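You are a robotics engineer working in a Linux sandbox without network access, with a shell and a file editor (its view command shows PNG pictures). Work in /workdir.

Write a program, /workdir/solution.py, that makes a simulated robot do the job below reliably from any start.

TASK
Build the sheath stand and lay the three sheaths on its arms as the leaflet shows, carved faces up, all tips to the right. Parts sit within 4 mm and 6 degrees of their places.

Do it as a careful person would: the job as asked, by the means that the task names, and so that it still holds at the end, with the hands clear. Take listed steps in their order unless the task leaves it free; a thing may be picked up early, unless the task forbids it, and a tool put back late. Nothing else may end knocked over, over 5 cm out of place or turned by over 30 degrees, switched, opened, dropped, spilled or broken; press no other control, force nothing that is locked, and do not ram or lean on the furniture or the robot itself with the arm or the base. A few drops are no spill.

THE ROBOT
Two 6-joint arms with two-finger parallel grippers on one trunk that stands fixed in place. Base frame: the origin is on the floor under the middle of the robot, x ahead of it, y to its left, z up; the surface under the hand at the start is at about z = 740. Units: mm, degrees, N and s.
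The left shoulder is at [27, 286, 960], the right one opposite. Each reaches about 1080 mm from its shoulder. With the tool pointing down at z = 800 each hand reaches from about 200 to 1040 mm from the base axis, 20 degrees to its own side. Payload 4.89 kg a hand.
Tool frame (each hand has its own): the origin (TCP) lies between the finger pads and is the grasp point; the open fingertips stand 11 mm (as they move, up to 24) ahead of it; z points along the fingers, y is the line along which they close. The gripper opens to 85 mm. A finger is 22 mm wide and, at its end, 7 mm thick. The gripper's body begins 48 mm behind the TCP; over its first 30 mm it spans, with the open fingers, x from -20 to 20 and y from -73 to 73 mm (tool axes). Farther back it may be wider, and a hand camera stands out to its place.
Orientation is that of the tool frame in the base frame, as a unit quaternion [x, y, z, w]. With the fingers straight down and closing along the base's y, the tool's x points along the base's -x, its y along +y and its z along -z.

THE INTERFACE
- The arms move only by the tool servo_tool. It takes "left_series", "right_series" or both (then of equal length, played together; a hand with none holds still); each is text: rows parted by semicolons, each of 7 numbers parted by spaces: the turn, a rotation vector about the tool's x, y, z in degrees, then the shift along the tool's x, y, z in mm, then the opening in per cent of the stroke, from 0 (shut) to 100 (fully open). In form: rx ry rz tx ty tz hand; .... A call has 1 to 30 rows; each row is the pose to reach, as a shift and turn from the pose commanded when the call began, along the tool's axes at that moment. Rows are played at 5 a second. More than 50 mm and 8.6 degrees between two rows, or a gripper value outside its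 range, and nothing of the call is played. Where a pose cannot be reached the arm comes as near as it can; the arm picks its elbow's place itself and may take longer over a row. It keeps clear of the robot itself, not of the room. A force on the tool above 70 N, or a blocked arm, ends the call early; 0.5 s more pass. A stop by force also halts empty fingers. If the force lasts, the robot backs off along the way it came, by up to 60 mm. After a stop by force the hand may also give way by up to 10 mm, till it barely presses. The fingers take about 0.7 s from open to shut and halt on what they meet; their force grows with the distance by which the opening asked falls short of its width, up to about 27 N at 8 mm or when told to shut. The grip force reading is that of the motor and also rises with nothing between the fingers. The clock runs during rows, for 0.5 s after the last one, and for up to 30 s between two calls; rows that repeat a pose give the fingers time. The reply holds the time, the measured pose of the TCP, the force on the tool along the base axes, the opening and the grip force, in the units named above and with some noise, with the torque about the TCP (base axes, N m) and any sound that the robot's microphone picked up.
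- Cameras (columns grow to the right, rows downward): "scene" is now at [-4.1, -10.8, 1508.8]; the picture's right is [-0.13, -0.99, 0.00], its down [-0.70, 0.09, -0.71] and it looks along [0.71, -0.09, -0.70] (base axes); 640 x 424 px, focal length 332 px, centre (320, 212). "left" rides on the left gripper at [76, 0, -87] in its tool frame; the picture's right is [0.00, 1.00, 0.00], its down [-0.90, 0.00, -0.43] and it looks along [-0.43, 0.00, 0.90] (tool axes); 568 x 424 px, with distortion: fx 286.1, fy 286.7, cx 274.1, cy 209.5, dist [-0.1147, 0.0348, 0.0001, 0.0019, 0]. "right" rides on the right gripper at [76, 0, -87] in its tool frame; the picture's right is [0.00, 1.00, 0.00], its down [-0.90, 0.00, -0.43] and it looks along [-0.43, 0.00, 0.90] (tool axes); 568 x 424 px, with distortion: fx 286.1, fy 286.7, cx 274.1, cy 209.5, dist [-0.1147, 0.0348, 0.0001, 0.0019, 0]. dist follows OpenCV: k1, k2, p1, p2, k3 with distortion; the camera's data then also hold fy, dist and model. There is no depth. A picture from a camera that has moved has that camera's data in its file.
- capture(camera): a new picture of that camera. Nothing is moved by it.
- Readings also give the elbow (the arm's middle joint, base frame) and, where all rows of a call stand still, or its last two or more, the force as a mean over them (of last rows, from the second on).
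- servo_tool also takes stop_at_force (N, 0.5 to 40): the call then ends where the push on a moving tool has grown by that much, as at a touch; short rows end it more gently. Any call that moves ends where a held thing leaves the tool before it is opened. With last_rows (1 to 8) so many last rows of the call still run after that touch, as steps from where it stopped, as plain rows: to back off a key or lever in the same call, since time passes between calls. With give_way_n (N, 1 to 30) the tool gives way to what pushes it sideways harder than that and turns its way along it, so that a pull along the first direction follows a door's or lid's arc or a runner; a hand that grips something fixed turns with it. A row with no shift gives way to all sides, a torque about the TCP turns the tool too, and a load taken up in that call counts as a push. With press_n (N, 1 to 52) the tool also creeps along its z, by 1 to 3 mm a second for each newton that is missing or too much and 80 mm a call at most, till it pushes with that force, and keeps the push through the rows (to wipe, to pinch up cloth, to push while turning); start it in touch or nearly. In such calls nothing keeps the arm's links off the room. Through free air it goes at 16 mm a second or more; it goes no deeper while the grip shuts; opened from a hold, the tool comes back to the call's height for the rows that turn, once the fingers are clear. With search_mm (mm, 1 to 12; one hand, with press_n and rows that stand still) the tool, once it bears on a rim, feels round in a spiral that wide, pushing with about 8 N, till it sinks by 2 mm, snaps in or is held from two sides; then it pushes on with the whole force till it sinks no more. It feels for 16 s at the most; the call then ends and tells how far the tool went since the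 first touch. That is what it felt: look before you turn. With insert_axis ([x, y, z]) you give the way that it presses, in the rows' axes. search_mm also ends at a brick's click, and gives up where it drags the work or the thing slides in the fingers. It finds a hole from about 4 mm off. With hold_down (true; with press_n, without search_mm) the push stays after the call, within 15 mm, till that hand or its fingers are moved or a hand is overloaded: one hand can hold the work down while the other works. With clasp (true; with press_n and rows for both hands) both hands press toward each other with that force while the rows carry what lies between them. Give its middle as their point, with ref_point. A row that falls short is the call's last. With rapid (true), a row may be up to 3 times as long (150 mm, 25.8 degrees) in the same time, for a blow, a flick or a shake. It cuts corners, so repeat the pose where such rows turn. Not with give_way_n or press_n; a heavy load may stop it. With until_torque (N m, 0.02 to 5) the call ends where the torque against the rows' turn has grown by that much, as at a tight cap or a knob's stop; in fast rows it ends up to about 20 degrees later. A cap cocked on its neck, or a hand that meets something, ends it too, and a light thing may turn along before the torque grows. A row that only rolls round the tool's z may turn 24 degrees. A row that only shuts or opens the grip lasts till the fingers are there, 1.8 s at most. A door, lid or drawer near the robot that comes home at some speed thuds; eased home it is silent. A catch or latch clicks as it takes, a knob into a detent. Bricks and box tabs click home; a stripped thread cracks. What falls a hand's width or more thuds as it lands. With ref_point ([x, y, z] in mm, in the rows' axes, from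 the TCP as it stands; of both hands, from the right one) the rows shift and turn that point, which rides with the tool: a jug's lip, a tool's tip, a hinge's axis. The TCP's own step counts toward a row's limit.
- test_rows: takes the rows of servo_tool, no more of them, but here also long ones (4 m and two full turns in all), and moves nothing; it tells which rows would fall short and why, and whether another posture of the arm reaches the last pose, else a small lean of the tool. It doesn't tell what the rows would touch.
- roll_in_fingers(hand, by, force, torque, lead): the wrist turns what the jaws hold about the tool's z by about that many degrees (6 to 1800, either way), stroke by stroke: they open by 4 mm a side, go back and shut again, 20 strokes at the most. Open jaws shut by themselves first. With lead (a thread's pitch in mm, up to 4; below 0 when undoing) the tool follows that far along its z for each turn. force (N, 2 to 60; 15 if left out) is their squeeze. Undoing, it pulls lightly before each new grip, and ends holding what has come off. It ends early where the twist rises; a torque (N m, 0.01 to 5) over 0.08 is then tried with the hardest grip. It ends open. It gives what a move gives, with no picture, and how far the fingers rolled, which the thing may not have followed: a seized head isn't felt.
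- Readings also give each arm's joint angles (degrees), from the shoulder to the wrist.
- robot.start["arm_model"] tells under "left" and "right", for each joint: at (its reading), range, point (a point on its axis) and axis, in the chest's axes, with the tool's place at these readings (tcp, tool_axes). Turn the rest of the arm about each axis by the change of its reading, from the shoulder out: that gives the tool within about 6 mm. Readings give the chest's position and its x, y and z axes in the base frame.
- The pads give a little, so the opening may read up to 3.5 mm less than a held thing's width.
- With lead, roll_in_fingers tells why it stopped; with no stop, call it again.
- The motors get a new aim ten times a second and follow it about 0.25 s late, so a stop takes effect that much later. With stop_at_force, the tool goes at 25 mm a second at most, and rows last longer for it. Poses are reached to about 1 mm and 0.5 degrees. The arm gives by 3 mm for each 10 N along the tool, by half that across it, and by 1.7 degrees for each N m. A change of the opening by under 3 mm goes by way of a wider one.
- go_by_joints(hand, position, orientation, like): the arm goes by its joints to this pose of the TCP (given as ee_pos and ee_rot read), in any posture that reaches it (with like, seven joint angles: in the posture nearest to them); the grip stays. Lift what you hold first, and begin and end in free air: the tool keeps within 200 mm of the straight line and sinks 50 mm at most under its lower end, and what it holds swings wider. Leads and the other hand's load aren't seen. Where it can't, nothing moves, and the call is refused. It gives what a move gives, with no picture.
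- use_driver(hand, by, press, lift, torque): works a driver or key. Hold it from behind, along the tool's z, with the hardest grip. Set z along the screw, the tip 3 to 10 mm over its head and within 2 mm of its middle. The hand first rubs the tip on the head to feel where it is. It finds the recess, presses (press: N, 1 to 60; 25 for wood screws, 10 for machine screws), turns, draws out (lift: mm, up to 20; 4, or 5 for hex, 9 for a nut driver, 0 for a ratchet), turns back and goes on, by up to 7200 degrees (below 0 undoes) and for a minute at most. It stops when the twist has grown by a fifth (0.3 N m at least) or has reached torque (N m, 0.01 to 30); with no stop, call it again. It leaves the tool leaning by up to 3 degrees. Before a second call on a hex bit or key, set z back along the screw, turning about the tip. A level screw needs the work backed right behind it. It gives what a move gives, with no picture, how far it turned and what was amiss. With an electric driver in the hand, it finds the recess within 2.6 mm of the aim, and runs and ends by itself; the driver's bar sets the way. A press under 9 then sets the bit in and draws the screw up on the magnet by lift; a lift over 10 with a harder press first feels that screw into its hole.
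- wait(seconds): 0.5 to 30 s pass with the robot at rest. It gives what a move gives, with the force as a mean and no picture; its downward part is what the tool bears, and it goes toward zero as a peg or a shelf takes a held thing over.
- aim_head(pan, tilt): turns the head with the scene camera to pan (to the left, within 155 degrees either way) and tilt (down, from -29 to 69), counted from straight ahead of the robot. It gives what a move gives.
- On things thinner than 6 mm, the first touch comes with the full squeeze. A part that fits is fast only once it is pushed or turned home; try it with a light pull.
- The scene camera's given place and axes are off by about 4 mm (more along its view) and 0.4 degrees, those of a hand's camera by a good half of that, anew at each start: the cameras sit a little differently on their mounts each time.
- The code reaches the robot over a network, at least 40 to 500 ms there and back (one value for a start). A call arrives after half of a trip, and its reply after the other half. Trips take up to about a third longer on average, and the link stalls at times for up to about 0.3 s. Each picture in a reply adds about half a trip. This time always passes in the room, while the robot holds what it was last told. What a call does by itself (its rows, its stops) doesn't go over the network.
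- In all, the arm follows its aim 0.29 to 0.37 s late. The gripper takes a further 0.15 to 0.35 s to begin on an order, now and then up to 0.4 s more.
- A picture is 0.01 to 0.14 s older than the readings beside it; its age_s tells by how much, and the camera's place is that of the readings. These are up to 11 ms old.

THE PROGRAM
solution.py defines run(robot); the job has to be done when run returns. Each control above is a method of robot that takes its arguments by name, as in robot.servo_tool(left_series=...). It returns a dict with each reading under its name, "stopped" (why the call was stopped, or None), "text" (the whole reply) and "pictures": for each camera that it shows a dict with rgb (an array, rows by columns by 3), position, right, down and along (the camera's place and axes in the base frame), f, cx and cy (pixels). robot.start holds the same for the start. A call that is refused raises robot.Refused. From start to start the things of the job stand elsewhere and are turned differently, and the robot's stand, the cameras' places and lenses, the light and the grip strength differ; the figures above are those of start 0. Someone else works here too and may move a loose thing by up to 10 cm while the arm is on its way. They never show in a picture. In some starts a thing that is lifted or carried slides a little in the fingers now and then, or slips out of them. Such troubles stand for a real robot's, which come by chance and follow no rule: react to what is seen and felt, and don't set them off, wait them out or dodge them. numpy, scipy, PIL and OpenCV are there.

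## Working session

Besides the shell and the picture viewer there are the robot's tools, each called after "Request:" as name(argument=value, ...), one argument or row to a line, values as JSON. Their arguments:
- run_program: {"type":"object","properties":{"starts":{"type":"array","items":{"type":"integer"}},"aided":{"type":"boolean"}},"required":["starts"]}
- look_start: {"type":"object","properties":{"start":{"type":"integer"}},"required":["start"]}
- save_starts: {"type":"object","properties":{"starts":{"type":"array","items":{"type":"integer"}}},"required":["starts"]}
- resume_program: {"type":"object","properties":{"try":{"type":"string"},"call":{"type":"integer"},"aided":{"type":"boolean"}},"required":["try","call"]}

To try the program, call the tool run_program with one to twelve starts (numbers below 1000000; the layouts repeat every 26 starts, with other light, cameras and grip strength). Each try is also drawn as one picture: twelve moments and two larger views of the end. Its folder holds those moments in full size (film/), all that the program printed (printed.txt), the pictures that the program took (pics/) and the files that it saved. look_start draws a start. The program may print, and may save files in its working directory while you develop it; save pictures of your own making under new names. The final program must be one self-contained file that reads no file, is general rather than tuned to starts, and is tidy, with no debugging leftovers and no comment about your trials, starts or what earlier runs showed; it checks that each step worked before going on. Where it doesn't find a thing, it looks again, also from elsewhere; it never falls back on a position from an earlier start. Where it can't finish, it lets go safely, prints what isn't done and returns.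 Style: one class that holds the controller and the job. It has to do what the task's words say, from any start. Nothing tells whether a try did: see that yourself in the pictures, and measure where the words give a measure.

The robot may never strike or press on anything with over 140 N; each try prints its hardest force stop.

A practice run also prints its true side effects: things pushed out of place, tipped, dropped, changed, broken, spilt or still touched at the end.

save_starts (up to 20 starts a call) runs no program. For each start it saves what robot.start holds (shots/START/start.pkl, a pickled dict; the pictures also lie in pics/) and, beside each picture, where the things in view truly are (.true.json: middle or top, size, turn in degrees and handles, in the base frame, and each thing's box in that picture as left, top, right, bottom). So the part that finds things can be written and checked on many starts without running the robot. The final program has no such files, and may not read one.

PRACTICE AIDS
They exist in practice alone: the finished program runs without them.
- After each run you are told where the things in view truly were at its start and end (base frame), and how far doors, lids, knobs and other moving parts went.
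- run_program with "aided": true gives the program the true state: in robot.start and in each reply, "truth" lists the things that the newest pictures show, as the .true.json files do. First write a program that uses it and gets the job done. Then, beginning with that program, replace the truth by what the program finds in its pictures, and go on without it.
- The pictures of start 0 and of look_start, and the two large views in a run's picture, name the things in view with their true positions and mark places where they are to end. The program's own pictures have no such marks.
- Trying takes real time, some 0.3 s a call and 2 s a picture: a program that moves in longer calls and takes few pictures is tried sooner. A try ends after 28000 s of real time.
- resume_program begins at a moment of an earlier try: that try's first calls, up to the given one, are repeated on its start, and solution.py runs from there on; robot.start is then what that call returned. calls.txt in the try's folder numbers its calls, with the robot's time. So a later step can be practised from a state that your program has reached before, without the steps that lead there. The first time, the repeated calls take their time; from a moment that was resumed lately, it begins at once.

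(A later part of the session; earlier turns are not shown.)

Request:
run_program(
  starts=[167,168,169,170,171,172,173,174,175,176,177,188],
)

```text
start 167: the program ran to its end; ended at 897 s after 412 calls; force stops 0; side effects: none; picture: runs/026_start167/film.png
truly, at the start (base frame, mm): stand base middle [891.0, 20.0, 754.0], turned -41.0 degrees; stand upright middle [745.0, 218.0, 750.0], turned 99.0 degrees; brass finial middle [677.0, 397.0, 755.0], turned -88.0 degrees; stand arm middle [690.0, 135.0, 751.0], turned -42.0 degrees; stand arm middle [666.0, 73.0, 751.0], turned -88.0 degrees; stand arm middle [656.0, 11.0, 751.0], turned -89.0 degrees; stand upright middle [763.0, 296.0, 750.0], turned 81.0 degrees; brass finial middle [976.0, 270.0, 755.0], turned 76.0 degrees; stand arm middle [664.0, -22.0, 751.0], turned -86.0 degrees; stand arm middle [675.0, -93.0, 751.0], turned -173.0 degrees; stand arm middle [640.0, -162.0, 751.0], turned -6.0 degrees; stand rail middle [870.0, 492.0, 753.0], turned -113.0 degrees; dark finished sheath middle [833.0, -405.0, 750.0], turned -162.0 degrees; red finished sheath middle [800.0, -183.0, 750.0], turned -177.0 degrees; pale finished sheath middle [746.0, -275.0, 750.0], turned -175.0 degrees
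truly, at the end (base frame, mm): stand base middle [860.0, 20.0, 754.0], turned -89.0 degrees; stand upright middle [887.0, 95.0, 861.0], turned -89.0 degrees; brass finial middle [875.0, 95.0, 978.0], turned -86.0 degrees; stand arm middle [841.0, -56.0, 818.0], turned -89.0 degrees; stand arm middle [838.0, 94.0, 873.0], turned -89.0 degrees; stand arm middle [841.0, -56.0, 873.0], turned -89.0 degrees; stand upright middle [890.0, -55.0, 861.0], turned -89.0 degrees; brass finial middle [878.0, -54.0, 978.0], turned 76.0 degrees; stand arm middle [838.0, 93.0, 928.0], turned -87.0 degrees; stand arm middle [838.0, 93.0, 818.0], turned -88.0 degrees; stand arm middle [841.0, -55.0, 928.0], turned -89.0 degrees; stand rail middle [902.0, 21.0, 950.0], turned 91.0 degrees; dark finished sheath middle [834.0, 19.0, 829.0], turned -89.0 degrees; red finished sheath middle [835.0, 19.0, 884.0], turned -88.0 degrees; pale finished sheath middle [834.0, 19.0, 939.0], turned -89.0 degrees
The stand is built and the sheaths lie on it.

start 168: the program ran to its end; ended at 788 s after 412 calls; force stops 0; side effects: none; picture: runs/026_start168/film.png
truly, at the start (base frame, mm): stand base middle [930.0, 26.0, 754.0], turned 104.0 degrees; stand upright middle [721.0, 219.0, 750.0], turned 93.0 degrees; brass finial middle [742.0, 482.0, 755.0], turned -113.0 degrees; stand arm middle [624.0, 128.0, 751.0], turned -80.0 degrees; stand arm middle [752.0, 136.0, 751.0], turned -85.0 degrees; stand arm middle [769.0, 8.0, 751.0], turned -121.0 degrees; stand upright middle [745.0, 322.0, 750.0], turned 92.0 degrees; brass finial middle [960.0, 367.0, 755.0], turned 27.0 degrees; stand arm middle [631.0, 7.0, 751.0], turned 164.0 degrees; stand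 arm middle [727.0, -52.0, 751.0], turned -107.0 degrees; stand arm middle [735.0, -169.0, 751.0], turned 174.0 degrees; stand rail middle [745.0, 402.0, 753.0], turned 5.0 degrees; dark finished sheath middle [884.0, -458.0, 750.0], turned -35.0 degrees; red finished sheath middle [895.0, -201.0, 750.0], turned 179.0 degrees; pale finished sheath middle [763.0, -273.0, 750.0], turned -180.0 degrees
truly, at the end (base frame, mm): stand base middle [829.0, 101.0, 754.0], turned -90.0 degrees; stand upright middle [858.0, 176.0, 861.0], turned -91.0 degrees; brass finial middle [846.0, 176.0, 978.0], turned -109.0 degrees; stand arm middle [809.0, 177.0, 873.0], turned -91.0 degrees; stand arm middle [810.0, 177.0, 928.0], turned -91.0 degrees; stand arm middle [809.0, 26.0, 928.0], turned -90.0 degrees; stand upright middle [857.0, 26.0, 861.0], turned -90.0 degrees; brass finial middle [845.0, 26.0, 978.0], turned 14.0 degrees; stand arm middle [809.0, 177.0, 818.0], turned -91.0 degrees; stand arm middle [808.0, 26.0, 818.0], turned -90.0 degrees; stand arm middle [809.0, 25.0, 873.0], turned -90.0 degrees; stand rail middle [871.0, 101.0, 950.0], turned -90.0 degrees; dark finished sheath middle [804.0, 101.0, 829.0], turned -90.0 degrees; red finished sheath middle [805.0, 101.0, 884.0], turned -89.0 degrees; pale finished sheath middle [804.0, 102.0, 939.0], turned -90.0 degrees
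The stand is built and the sheaths lie on it.

start 169: the program ran to its end; ended at 747 s after 447 calls; force stops 0; side effects: none; picture: runs/026_start169/film.png
truly, at the start (base frame, mm): stand base middle [896.0, -19.0, 754.0], turned -104.0 degrees; stand upright middle [770.0, 214.0, 750.0], turned 93.0 degrees; brass finial middle [662.0, 119.0, 755.0], turned -76.0 degrees; stand arm middle [732.0, 135.0, 751.0], turned 119.0 degrees; stand arm middle [678.0, 73.0, 751.0], turned -79.0 degrees; stand arm middle [656.0, 24.0, 751.0], turned -102.0 degrees; stand upright middle [836.0, 335.0, 750.0], turned 97.0 degrees; brass finial middle [931.0, 182.0, 755.0], turned 61.0 degrees; stand arm middle [704.0, -25.0, 751.0], turned 101.0 degrees; stand arm middle [708.0, -96.0, 751.0], turned -84.0 degrees; stand arm middle [613.0, -82.0, 751.0], turned -167.0 degrees; stand rail middle [731.0, 480.0, 753.0], turned -23.0 degrees; dark finished sheath middle [885.0, -395.0, 750.0], turned 172.0 degrees; red finished sheath middle [807.0, -212.0, 750.0], turned -176.0 degrees; pale finished sheath middle [874.0, -302.0, 750.0], turned -5.0 degrees
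truly, at the end (base frame, mm): stand base middle [896.0, -19.0, 754.0], turned -104.0 degrees; stand upright middle [906.0, -99.0, 861.0], turned -103.0 degrees; brass finial middle [894.0, -96.0, 978.0], turned -86.0 degrees; stand arm middle [894.0, 58.0, 873.0], turned -103.0 degrees; stand arm middle [858.0, -88.0, 873.0], turned -103.0 degrees; stand arm middle [894.0, 57.0, 928.0], turned -102.0 degrees; stand upright middle [942.0, 47.0, 861.0], turned -103.0 degrees; brass finial middle [930.0, 50.0, 978.0], turned 52.0 degrees; stand arm middle [859.0, -88.0, 928.0], turned -103.0 degrees; stand arm middle [859.0, -88.0, 818.0], turned -103.0 degrees; stand arm middle [894.0, 58.0, 818.0], turned -103.0 degrees; stand rail middle [937.0, -29.0, 950.0], turned -104.0 degrees; dark finished sheath middle [871.0, -14.0, 829.0], turned -104.0 degrees; red finished sheath middle [872.0, -15.0, 884.0], turned -102.0 degrees; pale finished sheath middle [871.0, -13.0, 939.0], turned -104.0 degrees
The stand is built and the sheaths lie on it.

start 170: the program ran to its end; ended at 781 s after 401 calls; force stops 0; side effects: none; picture: runs/026_start170/film.png
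truly, at the start (base frame, mm): stand base middle [886.0, 7.0, 754.0], turned -93.0 degrees; stand upright middle [780.0, 228.0, 750.0], turned 96.0 degrees; brass finial middle [918.0, 398.0, 755.0], turned 94.0 degrees; stand arm middle [666.0, 118.0, 751.0], turned -88.0 degrees; stand arm middle [749.0, 52.0, 751.0], turned 79.0 degrees; stand arm middle [656.0, 43.0, 751.0], turned -143.0 degrees; stand upright middle [753.0, 336.0, 750.0], turned 92.0 degrees; brass finial middle [986.0, 317.0, 755.0], turned 148.0 degrees; stand arm middle [679.0, -27.0, 751.0], turned -89.0 degrees; stand arm middle [719.0, -80.0, 751.0], turned -50.0 degrees; stand arm middle [830.0, -154.0, 751.0], turned -78.0 degrees; stand rail middle [704.0, 464.0, 753.0], turned -27.0 degrees; dark finished sheath middle [813.0, -444.0, 750.0], turned -167.0 degrees; red finished sheath middle [781.0, -216.0, 750.0], turned -176.0 degrees; pale finished sheath middle [871.0, -319.0, 750.0], turned 7.0 degrees
truly, at the end (base frame, mm): stand base middle [886.0, 7.0, 754.0], turned -93.0 degrees; stand upright middle [918.0, 80.0, 861.0], turned -93.0 degrees; brass finial middle [907.0, 81.0, 978.0], turned 90.0 degrees; stand arm middle [870.0, 83.0, 873.0], turned -93.0 degrees; stand arm middle [861.0, -67.0, 928.0], turned -93.0 degrees; stand arm middle [870.0, 82.0, 818.0], turned -92.0 degrees; stand upright middle [910.0, -70.0, 861.0], turned -93.0 degrees; brass finial middle [898.0, -69.0, 978.0], turned 150.0 degrees; stand arm middle [861.0, -66.0, 873.0], turned -94.0 degrees; stand arm middle [861.0, -67.0, 818.0], turned -93.0 degrees; stand arm middle [870.0, 83.0, 928.0], turned -94.0 degrees; stand rail middle [928.0, 5.0, 950.0], turned -93.0 degrees; dark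 finished sheath middle [862.0, 8.0, 829.0], turned -93.0 degrees; red finished sheath middle [861.0, 7.0, 884.0], turned -93.0 degrees; pale finished sheath middle [859.0, 8.0, 939.0], turned -94.0 degrees
Setback: no way to take the dark sheath again
The stand is built and the sheaths lie on it.

start 171: the program ran to its end; ended at 796 s after 427 calls; force stops 0; side effects: none; picture: runs/026_start171/film.png
truly, at the start (base frame, mm): stand base middle [876.0, 0.0, 754.0], turned -91.0 degrees; stand upright middle [785.0, 217.0, 750.0], turned 106.0 degrees; brass finial middle [940.0, 276.0, 755.0], turned -24.0 degrees; stand arm middle [691.0, 116.0, 751.0], turned -117.0 degrees; stand arm middle [660.0, 59.0, 751.0], turned -87.0 degrees; stand arm middle [660.0, 16.0, 751.0], turned -88.0 degrees; stand upright middle [714.0, 335.0, 750.0], turned 74.0 degrees; brass finial middle [951.0, 223.0, 755.0], turned 111.0 degrees; stand arm middle [727.0, -14.0, 751.0], turned -89.0 degrees; stand arm middle [740.0, -54.0, 751.0], turned -98.0 degrees; stand arm middle [777.0, -156.0, 751.0], turned 2.0 degrees; stand rail middle [758.0, 519.0, 753.0], turned 26.0 degrees; dark finished sheath middle [739.0, -377.0, 750.0], turned -174.0 degrees; red finished sheath middle [792.0, -239.0, 750.0], turned -180.0 degrees; pale finished sheath middle [780.0, -300.0, 750.0], turned -180.0 degrees
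truly, at the end (base frame, mm): stand base middle [876.0, 0.0, 754.0], turned -91.0 degrees; stand upright middle [906.0, 74.0, 861.0], turned -91.0 degrees; brass finial middle [894.0, 75.0, 978.0], turned -26.0 degrees; stand arm middle [857.0, 75.0, 818.0], turned -91.0 degrees; stand arm middle [857.0, 76.0, 873.0], turned -92.0 degrees; stand arm middle [855.0, -74.0, 873.0], turned -92.0 degrees; stand upright middle [903.0, -76.0, 861.0], turned -91.0 degrees; brass finial middle [891.0, -76.0, 978.0], turned 49.0 degrees; stand arm middle [854.0, -75.0, 928.0], turned -91.0 degrees; stand arm middle [857.0, 75.0, 928.0], turned -91.0 degrees; stand arm middle [854.0, -74.0, 818.0], turned -92.0 degrees; stand rail middle [918.0, -1.0, 950.0], turned -91.0 degrees; dark finished sheath middle [850.0, 0.0, 829.0], turned -91.0 degrees; red finished sheath middle [850.0, 0.0, 884.0], turned -92.0 degrees; pale finished sheath middle [850.0, 1.0, 939.0], turned -91.0 degrees
Setback: the pale sheath slipped out of the fingers
The stand is built and the sheaths lie on it.

start 172: the program ran to its end; ended at 1006 s after 472 calls; force stops 0; side effects: none; picture: runs/026_start172/film.png
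truly, at the start (base frame, mm): stand base middle [940.0, 48.0, 754.0], turned 83.0 degrees; stand upright middle [741.0, 280.0, 750.0], turned 99.0 degrees; brass finial middle [778.0, -70.0, 755.0], turned -26.0 degrees; stand arm middle [636.0, 160.0, 751.0], turned 44.0 degrees; stand arm middle [819.0, 94.0, 751.0], turned 165.0 degrees; stand arm middle [730.0, 79.0, 751.0], turned -76.0 degrees; stand upright middle [769.0, 392.0, 750.0], turned 90.0 degrees; brass finial middle [982.0, 345.0, 755.0], turned 65.0 degrees; stand arm middle [663.0, 31.0, 751.0], turned -93.0 degrees; stand arm middle [709.0, -96.0, 751.0], turned -2.0 degrees; stand arm middle [647.0, -113.0, 751.0], turned -117.0 degrees; stand rail middle [879.0, 548.0, 753.0], turned -150.0 degrees; dark finished sheath middle [818.0, -347.0, 750.0], turned -5.0 degrees; red finished sheath middle [773.0, -180.0, 750.0], turned -179.0 degrees; pale finished sheath middle [719.0, -255.0, 750.0], turned 174.0 degrees
truly, at the end (base frame, mm): stand base middle [800.0, 17.0, 754.0], turned -80.0 degrees; stand upright middle [814.0, 96.0, 861.0], turned -80.0 degrees; brass finial middle [829.0, -55.0, 978.0], turned 96.0 degrees; stand arm middle [793.0, -61.0, 928.0], turned -80.0 degrees; stand arm middle [766.0, 87.0, 818.0], turned -79.0 degrees; stand arm middle [766.0, 87.0, 928.0], turned -80.0 degrees; stand upright middle [841.0, -52.0, 861.0], turned -80.0 degrees; brass finial middle [802.0, 94.0, 977.0], turned 91.0 degrees; stand arm middle [766.0, 87.0, 873.0], turned -80.0 degrees; stand arm middle [793.0, -60.0, 873.0], turned -80.0 degrees; stand arm middle [793.0, -61.0, 818.0], turned -80.0 degrees; stand rail middle [841.0, 25.0, 950.0], turned 100.0 degrees; dark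 finished sheath middle [774.0, 12.0, 829.0], turned -80.0 degrees; red finished sheath middle [775.0, 13.0, 884.0], turned -79.0 degrees; pale finished sheath middle [775.0, 13.0, 939.0], turned -79.0 degrees
Setback: the finial is not where it was
The stand is built and the sheaths lie on it.

start 173: the program ran to its end; ended at 1337 s after 612 calls; force stops 0; side effects: none; picture: runs/026_start173/film.png
truly, at the start (base frame, mm): stand base middle [868.0, -108.0, 754.0], turned -85.0 degrees; stand upright middle [811.0, 93.0, 750.0], turned 89.0 degrees; brass finial middle [837.0, 348.0, 755.0], turned 128.0 degrees; stand arm middle [651.0, 12.0, 751.0], turned 79.0 degrees; stand arm middle [685.0, -39.0, 751.0], turned -87.0 degrees; stand arm middle [680.0, -83.0, 751.0], turned -83.0 degrees; stand upright middle [766.0, 192.0, 750.0], turned 89.0 degrees; brass finial middle [664.0, 372.0, 755.0], turned -162.0 degrees; stand arm middle [646.0, -136.0, 751.0], turned -84.0 degrees; stand arm middle [661.0, -198.0, 751.0], turned -90.0 degrees; stand arm middle [668.0, -250.0, 751.0], turned -90.0 degrees; stand rail middle [839.0, 286.0, 753.0], turned -5.0 degrees; dark finished sheath middle [801.0, -535.0, 750.0], turned -4.0 degrees; red finished sheath middle [774.0, -324.0, 750.0], turned 179.0 degrees; pale finished sheath middle [750.0, -417.0, 750.0], turned -174.0 degrees
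truly, at the end (base frame, mm): stand base middle [868.0, -108.0, 754.0], turned -85.0 degrees; stand upright middle [762.0, -71.0, 774.0], turned 5.0 degrees; brass finial middle [837.0, 348.0, 755.0], turned 128.0 degrees; stand arm middle [651.0, 12.0, 751.0], turned 79.0 degrees; stand arm middle [685.0, -39.0, 751.0], turned -87.0 degrees; stand arm middle [680.0, -83.0, 751.0], turned -83.0 degrees; stand upright middle [903.0, -48.0, 778.0], turned 178.0 degrees; brass finial middle [664.0, 372.0, 755.0], turned -162.0 degrees; stand arm middle [646.0, -136.0, 751.0], turned -84.0 degrees; stand arm middle [661.0, -198.0, 751.0], turned -90.0 degrees; stand arm middle [668.0, -250.0, 751.0], turned -90.0 degrees; stand rail middle [707.0, 153.0, 746.0], turned -180.0 degrees; dark finished sheath middle [801.0, -535.0, 750.0], turned -4.0 degrees; red finished sheath middle [774.0, -324.0, 750.0], turned 179.0 degrees; pale finished sheath middle [750.0, -417.0, 750.0], turned -174.0 degrees
Setback: the upright is not seen where it should be
Setback: the upright is not seen where it should be
Setback: the upright is not seen where it should be
Setback: the upright is not seen where it should be
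Setback: the upright is not seen where it should be
Setback: the upright is not seen where it should be
Setback: the upright is not seen where it should be
Setback: the upright is not seen where it should be
Setback: the arm was not found
Setback: the upright is not seen where it should be
Not done: rail, arm, arm, arm, arm, arm, arm, finial, finial, dark sheath, red sheath, pale sheath

start 174: the program ran to its end; ended at 707 s after 419 calls; force stops 0; side effects: none; picture: runs/026_start174/film.png
truly, at the start (base frame, mm): stand base middle [916.0, 39.0, 754.0], turned -83.0 degrees; stand upright middle [751.0, 232.0, 750.0], turned 97.0 degrees; brass finial middle [584.0, 60.0, 755.0], turned -152.0 degrees; stand arm middle [665.0, 105.0, 751.0], turned 99.0 degrees; stand arm middle [687.0, 62.0, 751.0], turned -91.0 degrees; stand arm middle [682.0, 31.0, 751.0], turned -91.0 degrees; stand upright middle [754.0, 350.0, 750.0], turned 80.0 degrees; brass finial middle [766.0, 130.0, 755.0], turned -79.0 degrees; stand arm middle [739.0, -7.0, 751.0], turned -90.0 degrees; stand arm middle [718.0, -52.0, 751.0], turned -104.0 degrees; stand arm middle [776.0, -133.0, 751.0], turned 121.0 degrees; stand rail middle [791.0, 493.0, 753.0], turned 16.0 degrees; dark finished sheath middle [788.0, -399.0, 750.0], turned -11.0 degrees; red finished sheath middle [776.0, -228.0, 750.0], turned -175.0 degrees; pale finished sheath middle [780.0, -300.0, 750.0], turned -180.0 degrees
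truly, at the end (base frame, mm): stand base middle [916.0, 39.0, 754.0], turned -83.0 degrees; stand upright middle [935.0, 117.0, 861.0], turned -82.0 degrees; brass finial middle [923.0, 116.0, 978.0], turned -148.0 degrees; stand arm middle [886.0, 110.0, 873.0], turned -83.0 degrees; stand arm middle [886.0, 110.0, 928.0], turned -82.0 degrees; stand arm middle [905.0, -37.0, 873.0], turned -83.0 degrees; stand upright middle [954.0, -32.0, 861.0], turned -83.0 degrees; brass finial middle [942.0, -33.0, 978.0], turned -146.0 degrees; stand arm middle [905.0, -37.0, 818.0], turned -83.0 degrees; stand arm middle [885.0, 110.0, 818.0], turned -82.0 degrees; stand arm middle [906.0, -37.0, 928.0], turned -84.0 degrees; stand rail middle [958.0, 45.0, 950.0], turned -83.0 degrees; dark finished sheath middle [890.0, 34.0, 828.0], turned -83.0 degrees; red finished sheath middle [891.0, 35.0, 884.0], turned -83.0 degrees; pale finished sheath middle [889.0, 36.0, 939.0], turned -83.0 degrees
The stand is built and the sheaths lie on it.

start 175: the program ran to its end; ended at 890 s after 435 calls; force stops 0; side effects: none; picture: runs/026_start175/film.png
truly, at the start (base frame, mm): stand base middle [883.0, -107.0, 754.0], turned -80.0 degrees; stand upright middle [828.0, 93.0, 750.0], turned 98.0 degrees; brass finial middle [989.0, 118.0, 755.0], turned -54.0 degrees; stand arm middle [649.0, 12.0, 751.0], turned -124.0 degrees; stand arm middle [756.0, -99.0, 751.0], turned 3.0 degrees; stand arm middle [642.0, -57.0, 751.0], turned -74.0 degrees; stand upright middle [719.0, 229.0, 750.0], turned 82.0 degrees; brass finial middle [873.0, 210.0, 755.0], turned 175.0 degrees; stand arm middle [656.0, -135.0, 751.0], turned -97.0 degrees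; stand arm middle [700.0, -213.0, 751.0], turned 169.0 degrees; stand arm middle [629.0, -239.0, 751.0], turned -114.0 degrees; stand rail middle [785.0, 367.0, 753.0], turned 12.0 degrees; dark finished sheath middle [889.0, -518.0, 750.0], turned 9.0 degrees; red finished sheath middle [774.0, -312.0, 750.0], turned -174.0 degrees; pale finished sheath middle [891.0, -414.0, 750.0], turned 175.0 degrees
truly, at the end (base frame, mm): stand base middle [882.0, -107.0, 754.0], turned -80.0 degrees; stand upright middle [897.0, -29.0, 861.0], turned -80.0 degrees; brass finial middle [886.0, -31.0, 978.0], turned -52.0 degrees; stand arm middle [849.0, -38.0, 928.0], turned -79.0 degrees; stand arm middle [849.0, -37.0, 873.0], turned -80.0 degrees; stand arm middle [876.0, -185.0, 818.0], turned -80.0 degrees; stand upright middle [923.0, -176.0, 861.0], turned -80.0 degrees; brass finial middle [911.0, -178.0, 978.0], turned -166.0 degrees; stand arm middle [849.0, -38.0, 818.0], turned -80.0 degrees; stand arm middle [875.0, -185.0, 928.0], turned -79.0 degrees; stand arm middle [875.0, -185.0, 873.0], turned -80.0 degrees; stand rail middle [924.0, -100.0, 950.0], turned -80.0 degrees; dark finished sheath middle [857.0, -111.0, 829.0], turned -80.0 degrees; red finished sheath middle [857.0, -112.0, 884.0], turned -80.0 degrees; pale finished sheath middle [857.0, -112.0, 939.0], turned -80.0 degrees
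Setback: the fingers did not close on the finial
The stand is built and the sheaths lie on it.

start 176: the program ran to its end; ended at 805 s after 452 calls; force stops 0; side effects: none; picture: runs/026_start176/film.png
truly, at the start (base frame, mm): stand base middle [951.0, 98.0, 754.0], turned -76.0 degrees; stand upright middle [764.0, 326.0, 750.0], turned 96.0 degrees; brass finial middle [975.0, 443.0, 755.0], turned -55.0 degrees; stand arm middle [718.0, 240.0, 751.0], turned -120.0 degrees; stand arm middle [694.0, 168.0, 751.0], turned -111.0 degrees; stand arm middle [818.0, 136.0, 751.0], turned -18.0 degrees; stand upright middle [802.0, 446.0, 750.0], turned 88.0 degrees; brass finial middle [992.0, 280.0, 755.0], turned 172.0 degrees; stand arm middle [649.0, 44.0, 751.0], turned 17.0 degrees; stand arm middle [797.0, 47.0, 751.0], turned -61.0 degrees; stand arm middle [732.0, -29.0, 751.0], turned -87.0 degrees; stand rail middle [771.0, 522.0, 753.0], turned 3.0 degrees; dark finished sheath middle [887.0, -271.0, 750.0], turned 178.0 degrees; red finished sheath middle [853.0, -108.0, 750.0], turned -176.0 degrees; pale finished sheath middle [905.0, -200.0, 750.0], turned -179.0 degrees
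truly, at the end (base frame, mm): stand base middle [922.0, 102.0, 754.0], turned -79.0 degrees; stand upright middle [935.0, 181.0, 861.0], turned -79.0 degrees; brass finial middle [952.0, 31.0, 978.0], turned -141.0 degrees; stand arm middle [887.0, 171.0, 818.0], turned -78.0 degrees; stand arm middle [887.0, 171.0, 873.0], turned -79.0 degrees; stand arm middle [885.0, 171.0, 928.0], turned -79.0 degrees; stand upright middle [964.0, 33.0, 861.0], turned -78.0 degrees; brass finial middle [923.0, 178.0, 978.0], turned -176.0 degrees; stand arm middle [915.0, 23.0, 928.0], turned -78.0 degrees; stand arm middle [915.0, 23.0, 818.0], turned -79.0 degrees; stand arm middle [916.0, 24.0, 873.0], turned -79.0 degrees; stand rail middle [963.0, 110.0, 950.0], turned -79.0 degrees; dark finished sheath middle [897.0, 96.0, 829.0], turned -79.0 degrees; red finished sheath middle [896.0, 95.0, 884.0], turned -79.0 degrees; pale finished sheath middle [897.0, 96.0, 938.0], turned -79.0 degrees
The stand is built and the sheaths lie on it.

start 177: the program ran to its end; ended at 849 s after 427 calls; force stops 0; side effects: none; picture: runs/026_start177/film.png
truly, at the start (base frame, mm): stand base middle [909.0, 68.0, 754.0], turned 58.0 degrees; stand upright middle [727.0, 294.0, 750.0], turned 88.0 degrees; brass finial middle [893.0, 369.0, 755.0], turned 4.0 degrees; stand arm middle [653.0, 208.0, 751.0], turned -78.0 degrees; stand arm middle [702.0, 160.0, 751.0], turned -98.0 degrees; stand arm middle [723.0, 118.0, 751.0], turned -97.0 degrees; stand upright middle [727.0, 393.0, 750.0], turned 81.0 degrees; brass finial middle [869.0, 431.0, 755.0], turned -84.0 degrees; stand arm middle [670.0, 62.0, 751.0], turned -95.0 degrees; stand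 arm middle [656.0, 6.0, 751.0], turned -111.0 degrees; stand arm middle [690.0, -50.0, 751.0], turned 80.0 degrees; stand rail middle [722.0, 534.0, 753.0], turned 138.0 degrees; dark finished sheath middle [856.0, -389.0, 750.0], turned 131.0 degrees; red finished sheath middle [779.0, -120.0, 750.0], turned -178.0 degrees; pale finished sheath middle [731.0, -208.0, 750.0], turned 172.0 degrees
truly, at the end (base frame, mm): stand base middle [877.0, 99.0, 754.0], turned -81.0 degrees; stand upright middle [893.0, 178.0, 861.0], turned -81.0 degrees; brass finial middle [904.0, 28.0, 978.0], turned 11.0 degrees; stand arm middle [866.0, 22.0, 818.0], turned -81.0 degrees; stand arm middle [845.0, 170.0, 873.0], turned -81.0 degrees; stand arm middle [844.0, 170.0, 818.0], turned -80.0 degrees; stand upright middle [916.0, 30.0, 861.0], turned -80.0 degrees; brass finial middle [880.0, 176.0, 978.0], turned 119.0 degrees; stand arm middle [868.0, 22.0, 873.0], turned -81.0 degrees; stand arm middle [844.0, 170.0, 928.0], turned -81.0 degrees; stand arm middle [868.0, 21.0, 928.0], turned -80.0 degrees; stand rail middle [918.0, 106.0, 950.0], turned 99.0 degrees; dark finished sheath middle [850.0, 94.0, 828.0], turned -81.0 degrees; red finished sheath middle [850.0, 94.0, 884.0], turned -82.0 degrees; pale finished sheath middle [851.0, 96.0, 939.0], turned -81.0 degrees
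The stand is built and the sheaths lie on it.

start 188: the program ran to its end; ended at 1430 s after 701 calls; force stops 0; side effects: none; picture: runs/026_start188/film.png
truly, at the start (base frame, mm): stand base middle [1006.0, 106.0, 754.0], turned 84.0 degrees; stand upright middle [829.0, 301.0, 750.0], turned 95.0 degrees; brass finial middle [652.0, 256.0, 755.0], turned 63.0 degrees; stand arm middle [830.0, 121.0, 751.0], turned -123.0 degrees; stand arm middle [714.0, 159.0, 751.0], turned -90.0 degrees; stand arm middle [843.0, 226.0, 751.0], turned -80.0 degrees; stand upright middle [871.0, 427.0, 750.0], turned 81.0 degrees; brass finial middle [1107.0, 405.0, 755.0], turned -154.0 degrees; stand arm middle [709.0, 92.0, 751.0], turned -88.0 degrees; stand arm middle [693.0, 59.0, 751.0], turned -83.0 degrees; stand arm middle [802.0, 18.0, 751.0], turned -114.0 degrees; stand rail middle [833.0, 576.0, 753.0], turned -14.0 degrees; dark finished sheath middle [863.0, -357.0, 750.0], turned -174.0 degrees; red finished sheath middle [861.0, -97.0, 750.0], turned 9.0 degrees; pale finished sheath middle [831.0, -237.0, 750.0], turned -161.0 degrees
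truly, at the end (base frame, mm): stand base middle [801.0, 41.0, 754.0], turned -81.0 degrees; stand upright middle [817.0, 120.0, 861.0], turned -80.0 degrees; brass finial middle [805.0, 117.0, 978.0], turned 66.0 degrees; stand arm middle [793.0, -37.0, 818.0], turned -80.0 degrees; stand arm middle [767.0, 110.0, 873.0], turned -79.0 degrees; stand arm middle [769.0, 111.0, 928.0], turned -80.0 degrees; stand upright middle [841.0, -28.0, 861.0], turned -81.0 degrees; brass finial middle [830.0, -30.0, 978.0], turned 175.0 degrees; stand arm middle [769.0, 111.0, 819.0], turned -80.0 degrees; stand arm middle [793.0, -36.0, 874.0], turned -81.0 degrees; stand arm middle [793.0, -37.0, 929.0], turned -80.0 degrees; stand rail middle [843.0, 48.0, 950.0], turned -80.0 degrees; dark finished sheath middle [826.0, -351.0, 750.0], turned -180.0 degrees; red finished sheath middle [842.0, -188.0, 757.0], turned 24.0 degrees; pale finished sheath middle [831.0, -238.0, 750.0], turned -161.0 degrees
Setback: the red sheath slipped out of the fingers
Setback: the base is not where it was
Setback: the fingers met something on their way to the base
Setback: the dark sheath had to be laid down for another grip
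Setback: the dark sheath had to be laid down for another grip
Setback: the dark sheath had to be laid down for another grip
Setback: the dark sheath had to be laid down for another grip
Setback: the dark sheath had to be laid down for another grip
Setback: the dark sheath had to be laid down for another grip
Setback: the dark sheath had to be laid down for another grip
Setback: the dark sheath had to be laid down for another grip
Setback: the dark sheath had to be laid down for another grip
Setback: the dark sheath had to be laid down for another grip
Not done: dark sheath, red sheath, pale sheath
```

View /workdir/runs/026_start173/film.png

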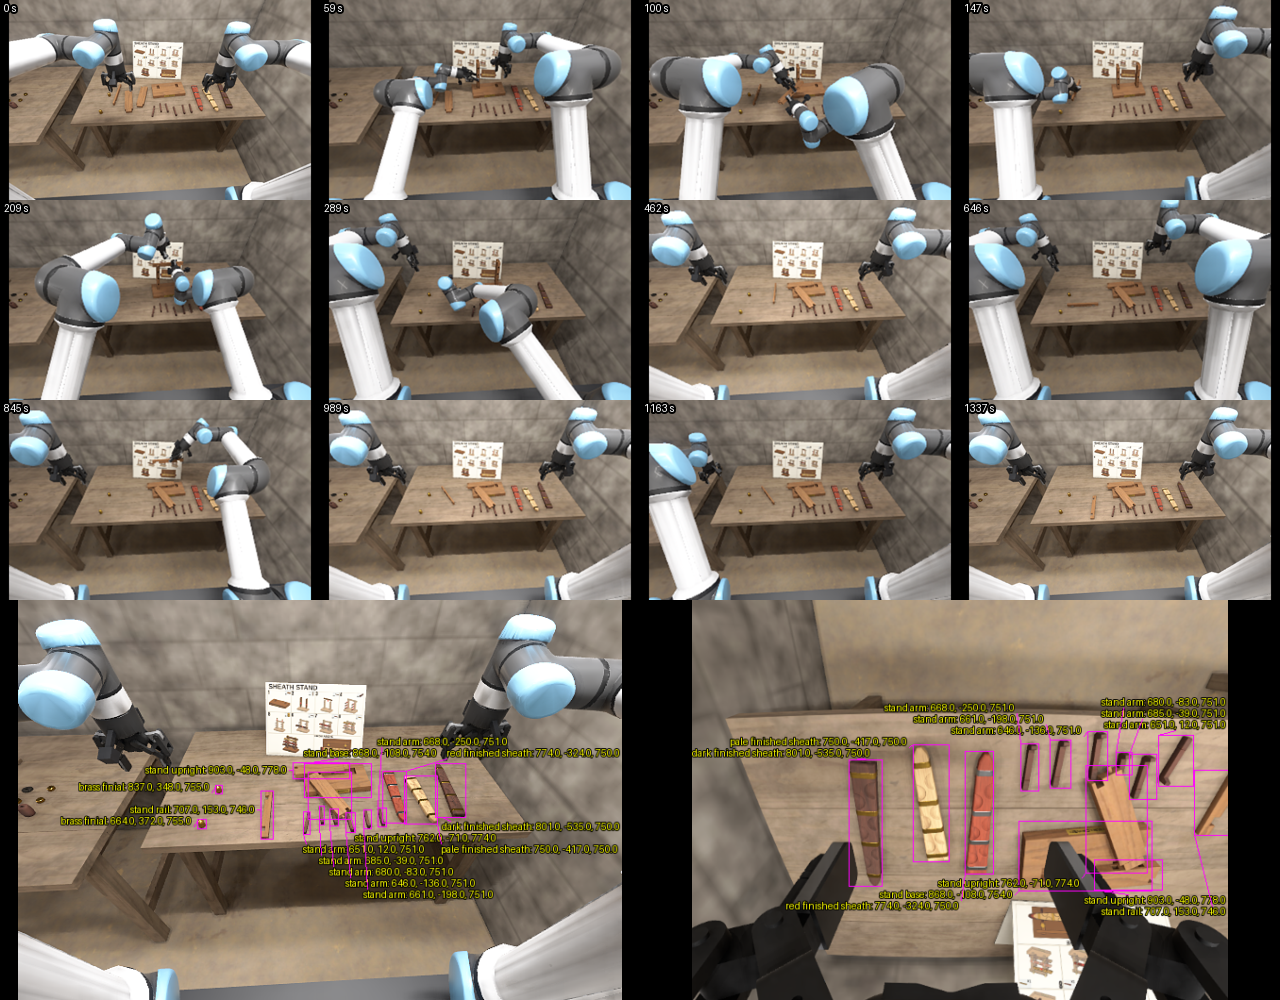

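View /workdir/runs/026_start188/film.png

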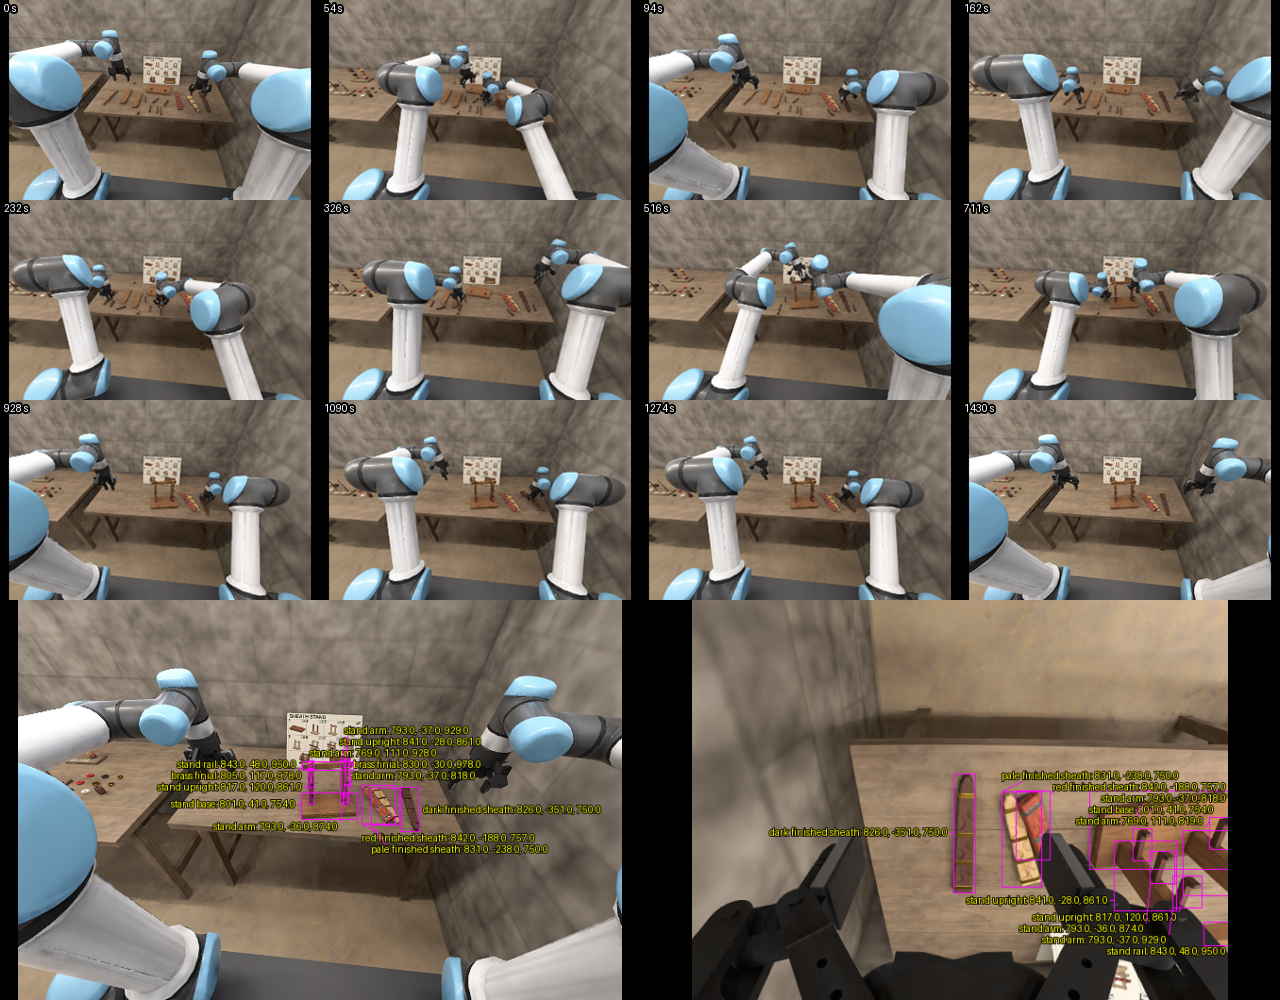

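```bash
cd /workdir && ls runs/026_start173 runs/026_start173/pics | head -40; ls runs/026_start173/pics | wc -l; sed -n 1,12p runs/026_start173/calls.txt | cut -c1-200
```

```text
runs/026_start173:
calls.txt
film
film.png
pics
printed.txt
solution.py

runs/026_start173/pics:
000_left.json
000_left.png
000_right.json
000_right.png
000_scene.json
000_scene.png
003_left.json
003_left.png
004_right.json
004_right.png
008_left.json
008_left.png
009_right.json
009_right.png
013_left.json
013_left.png
014_right.json
014_right.png
016_left.json
016_left.png
019_right.json
019_right.png
022_left.json
022_left.png
031_left.json
031_left.png
032_right.json
032_right.png
038_left.json
038_left.png
039_right.json
410
1 2.1 s servo_tool
2 4.0 s servo_tool
3 4.1 s capture
4 4.2 s capture
5 5.8 s servo_tool
6 7.3 s servo_tool
7 7.3 s capture
8 7.4 s capture
9 10.4 s servo_tool
10 13.3 s servo_tool
11 13.3 s capture
12 13.4 s capture
```

```bash
cd /workdir; ls; wc -l src/*.py
```

```text
build.sh
dev
pics
runs
shots
solution.py
src
start0
t.py
t2.py
tab.py
v
    22 src/00_head.py
   138 src/10_geom.py
   154 src/20_shapes.py
    91 src/25_robot.py
   441 src/30_vision.py
   238 src/35_grips.py
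  1029 src/40_class.py
  2113 total
```

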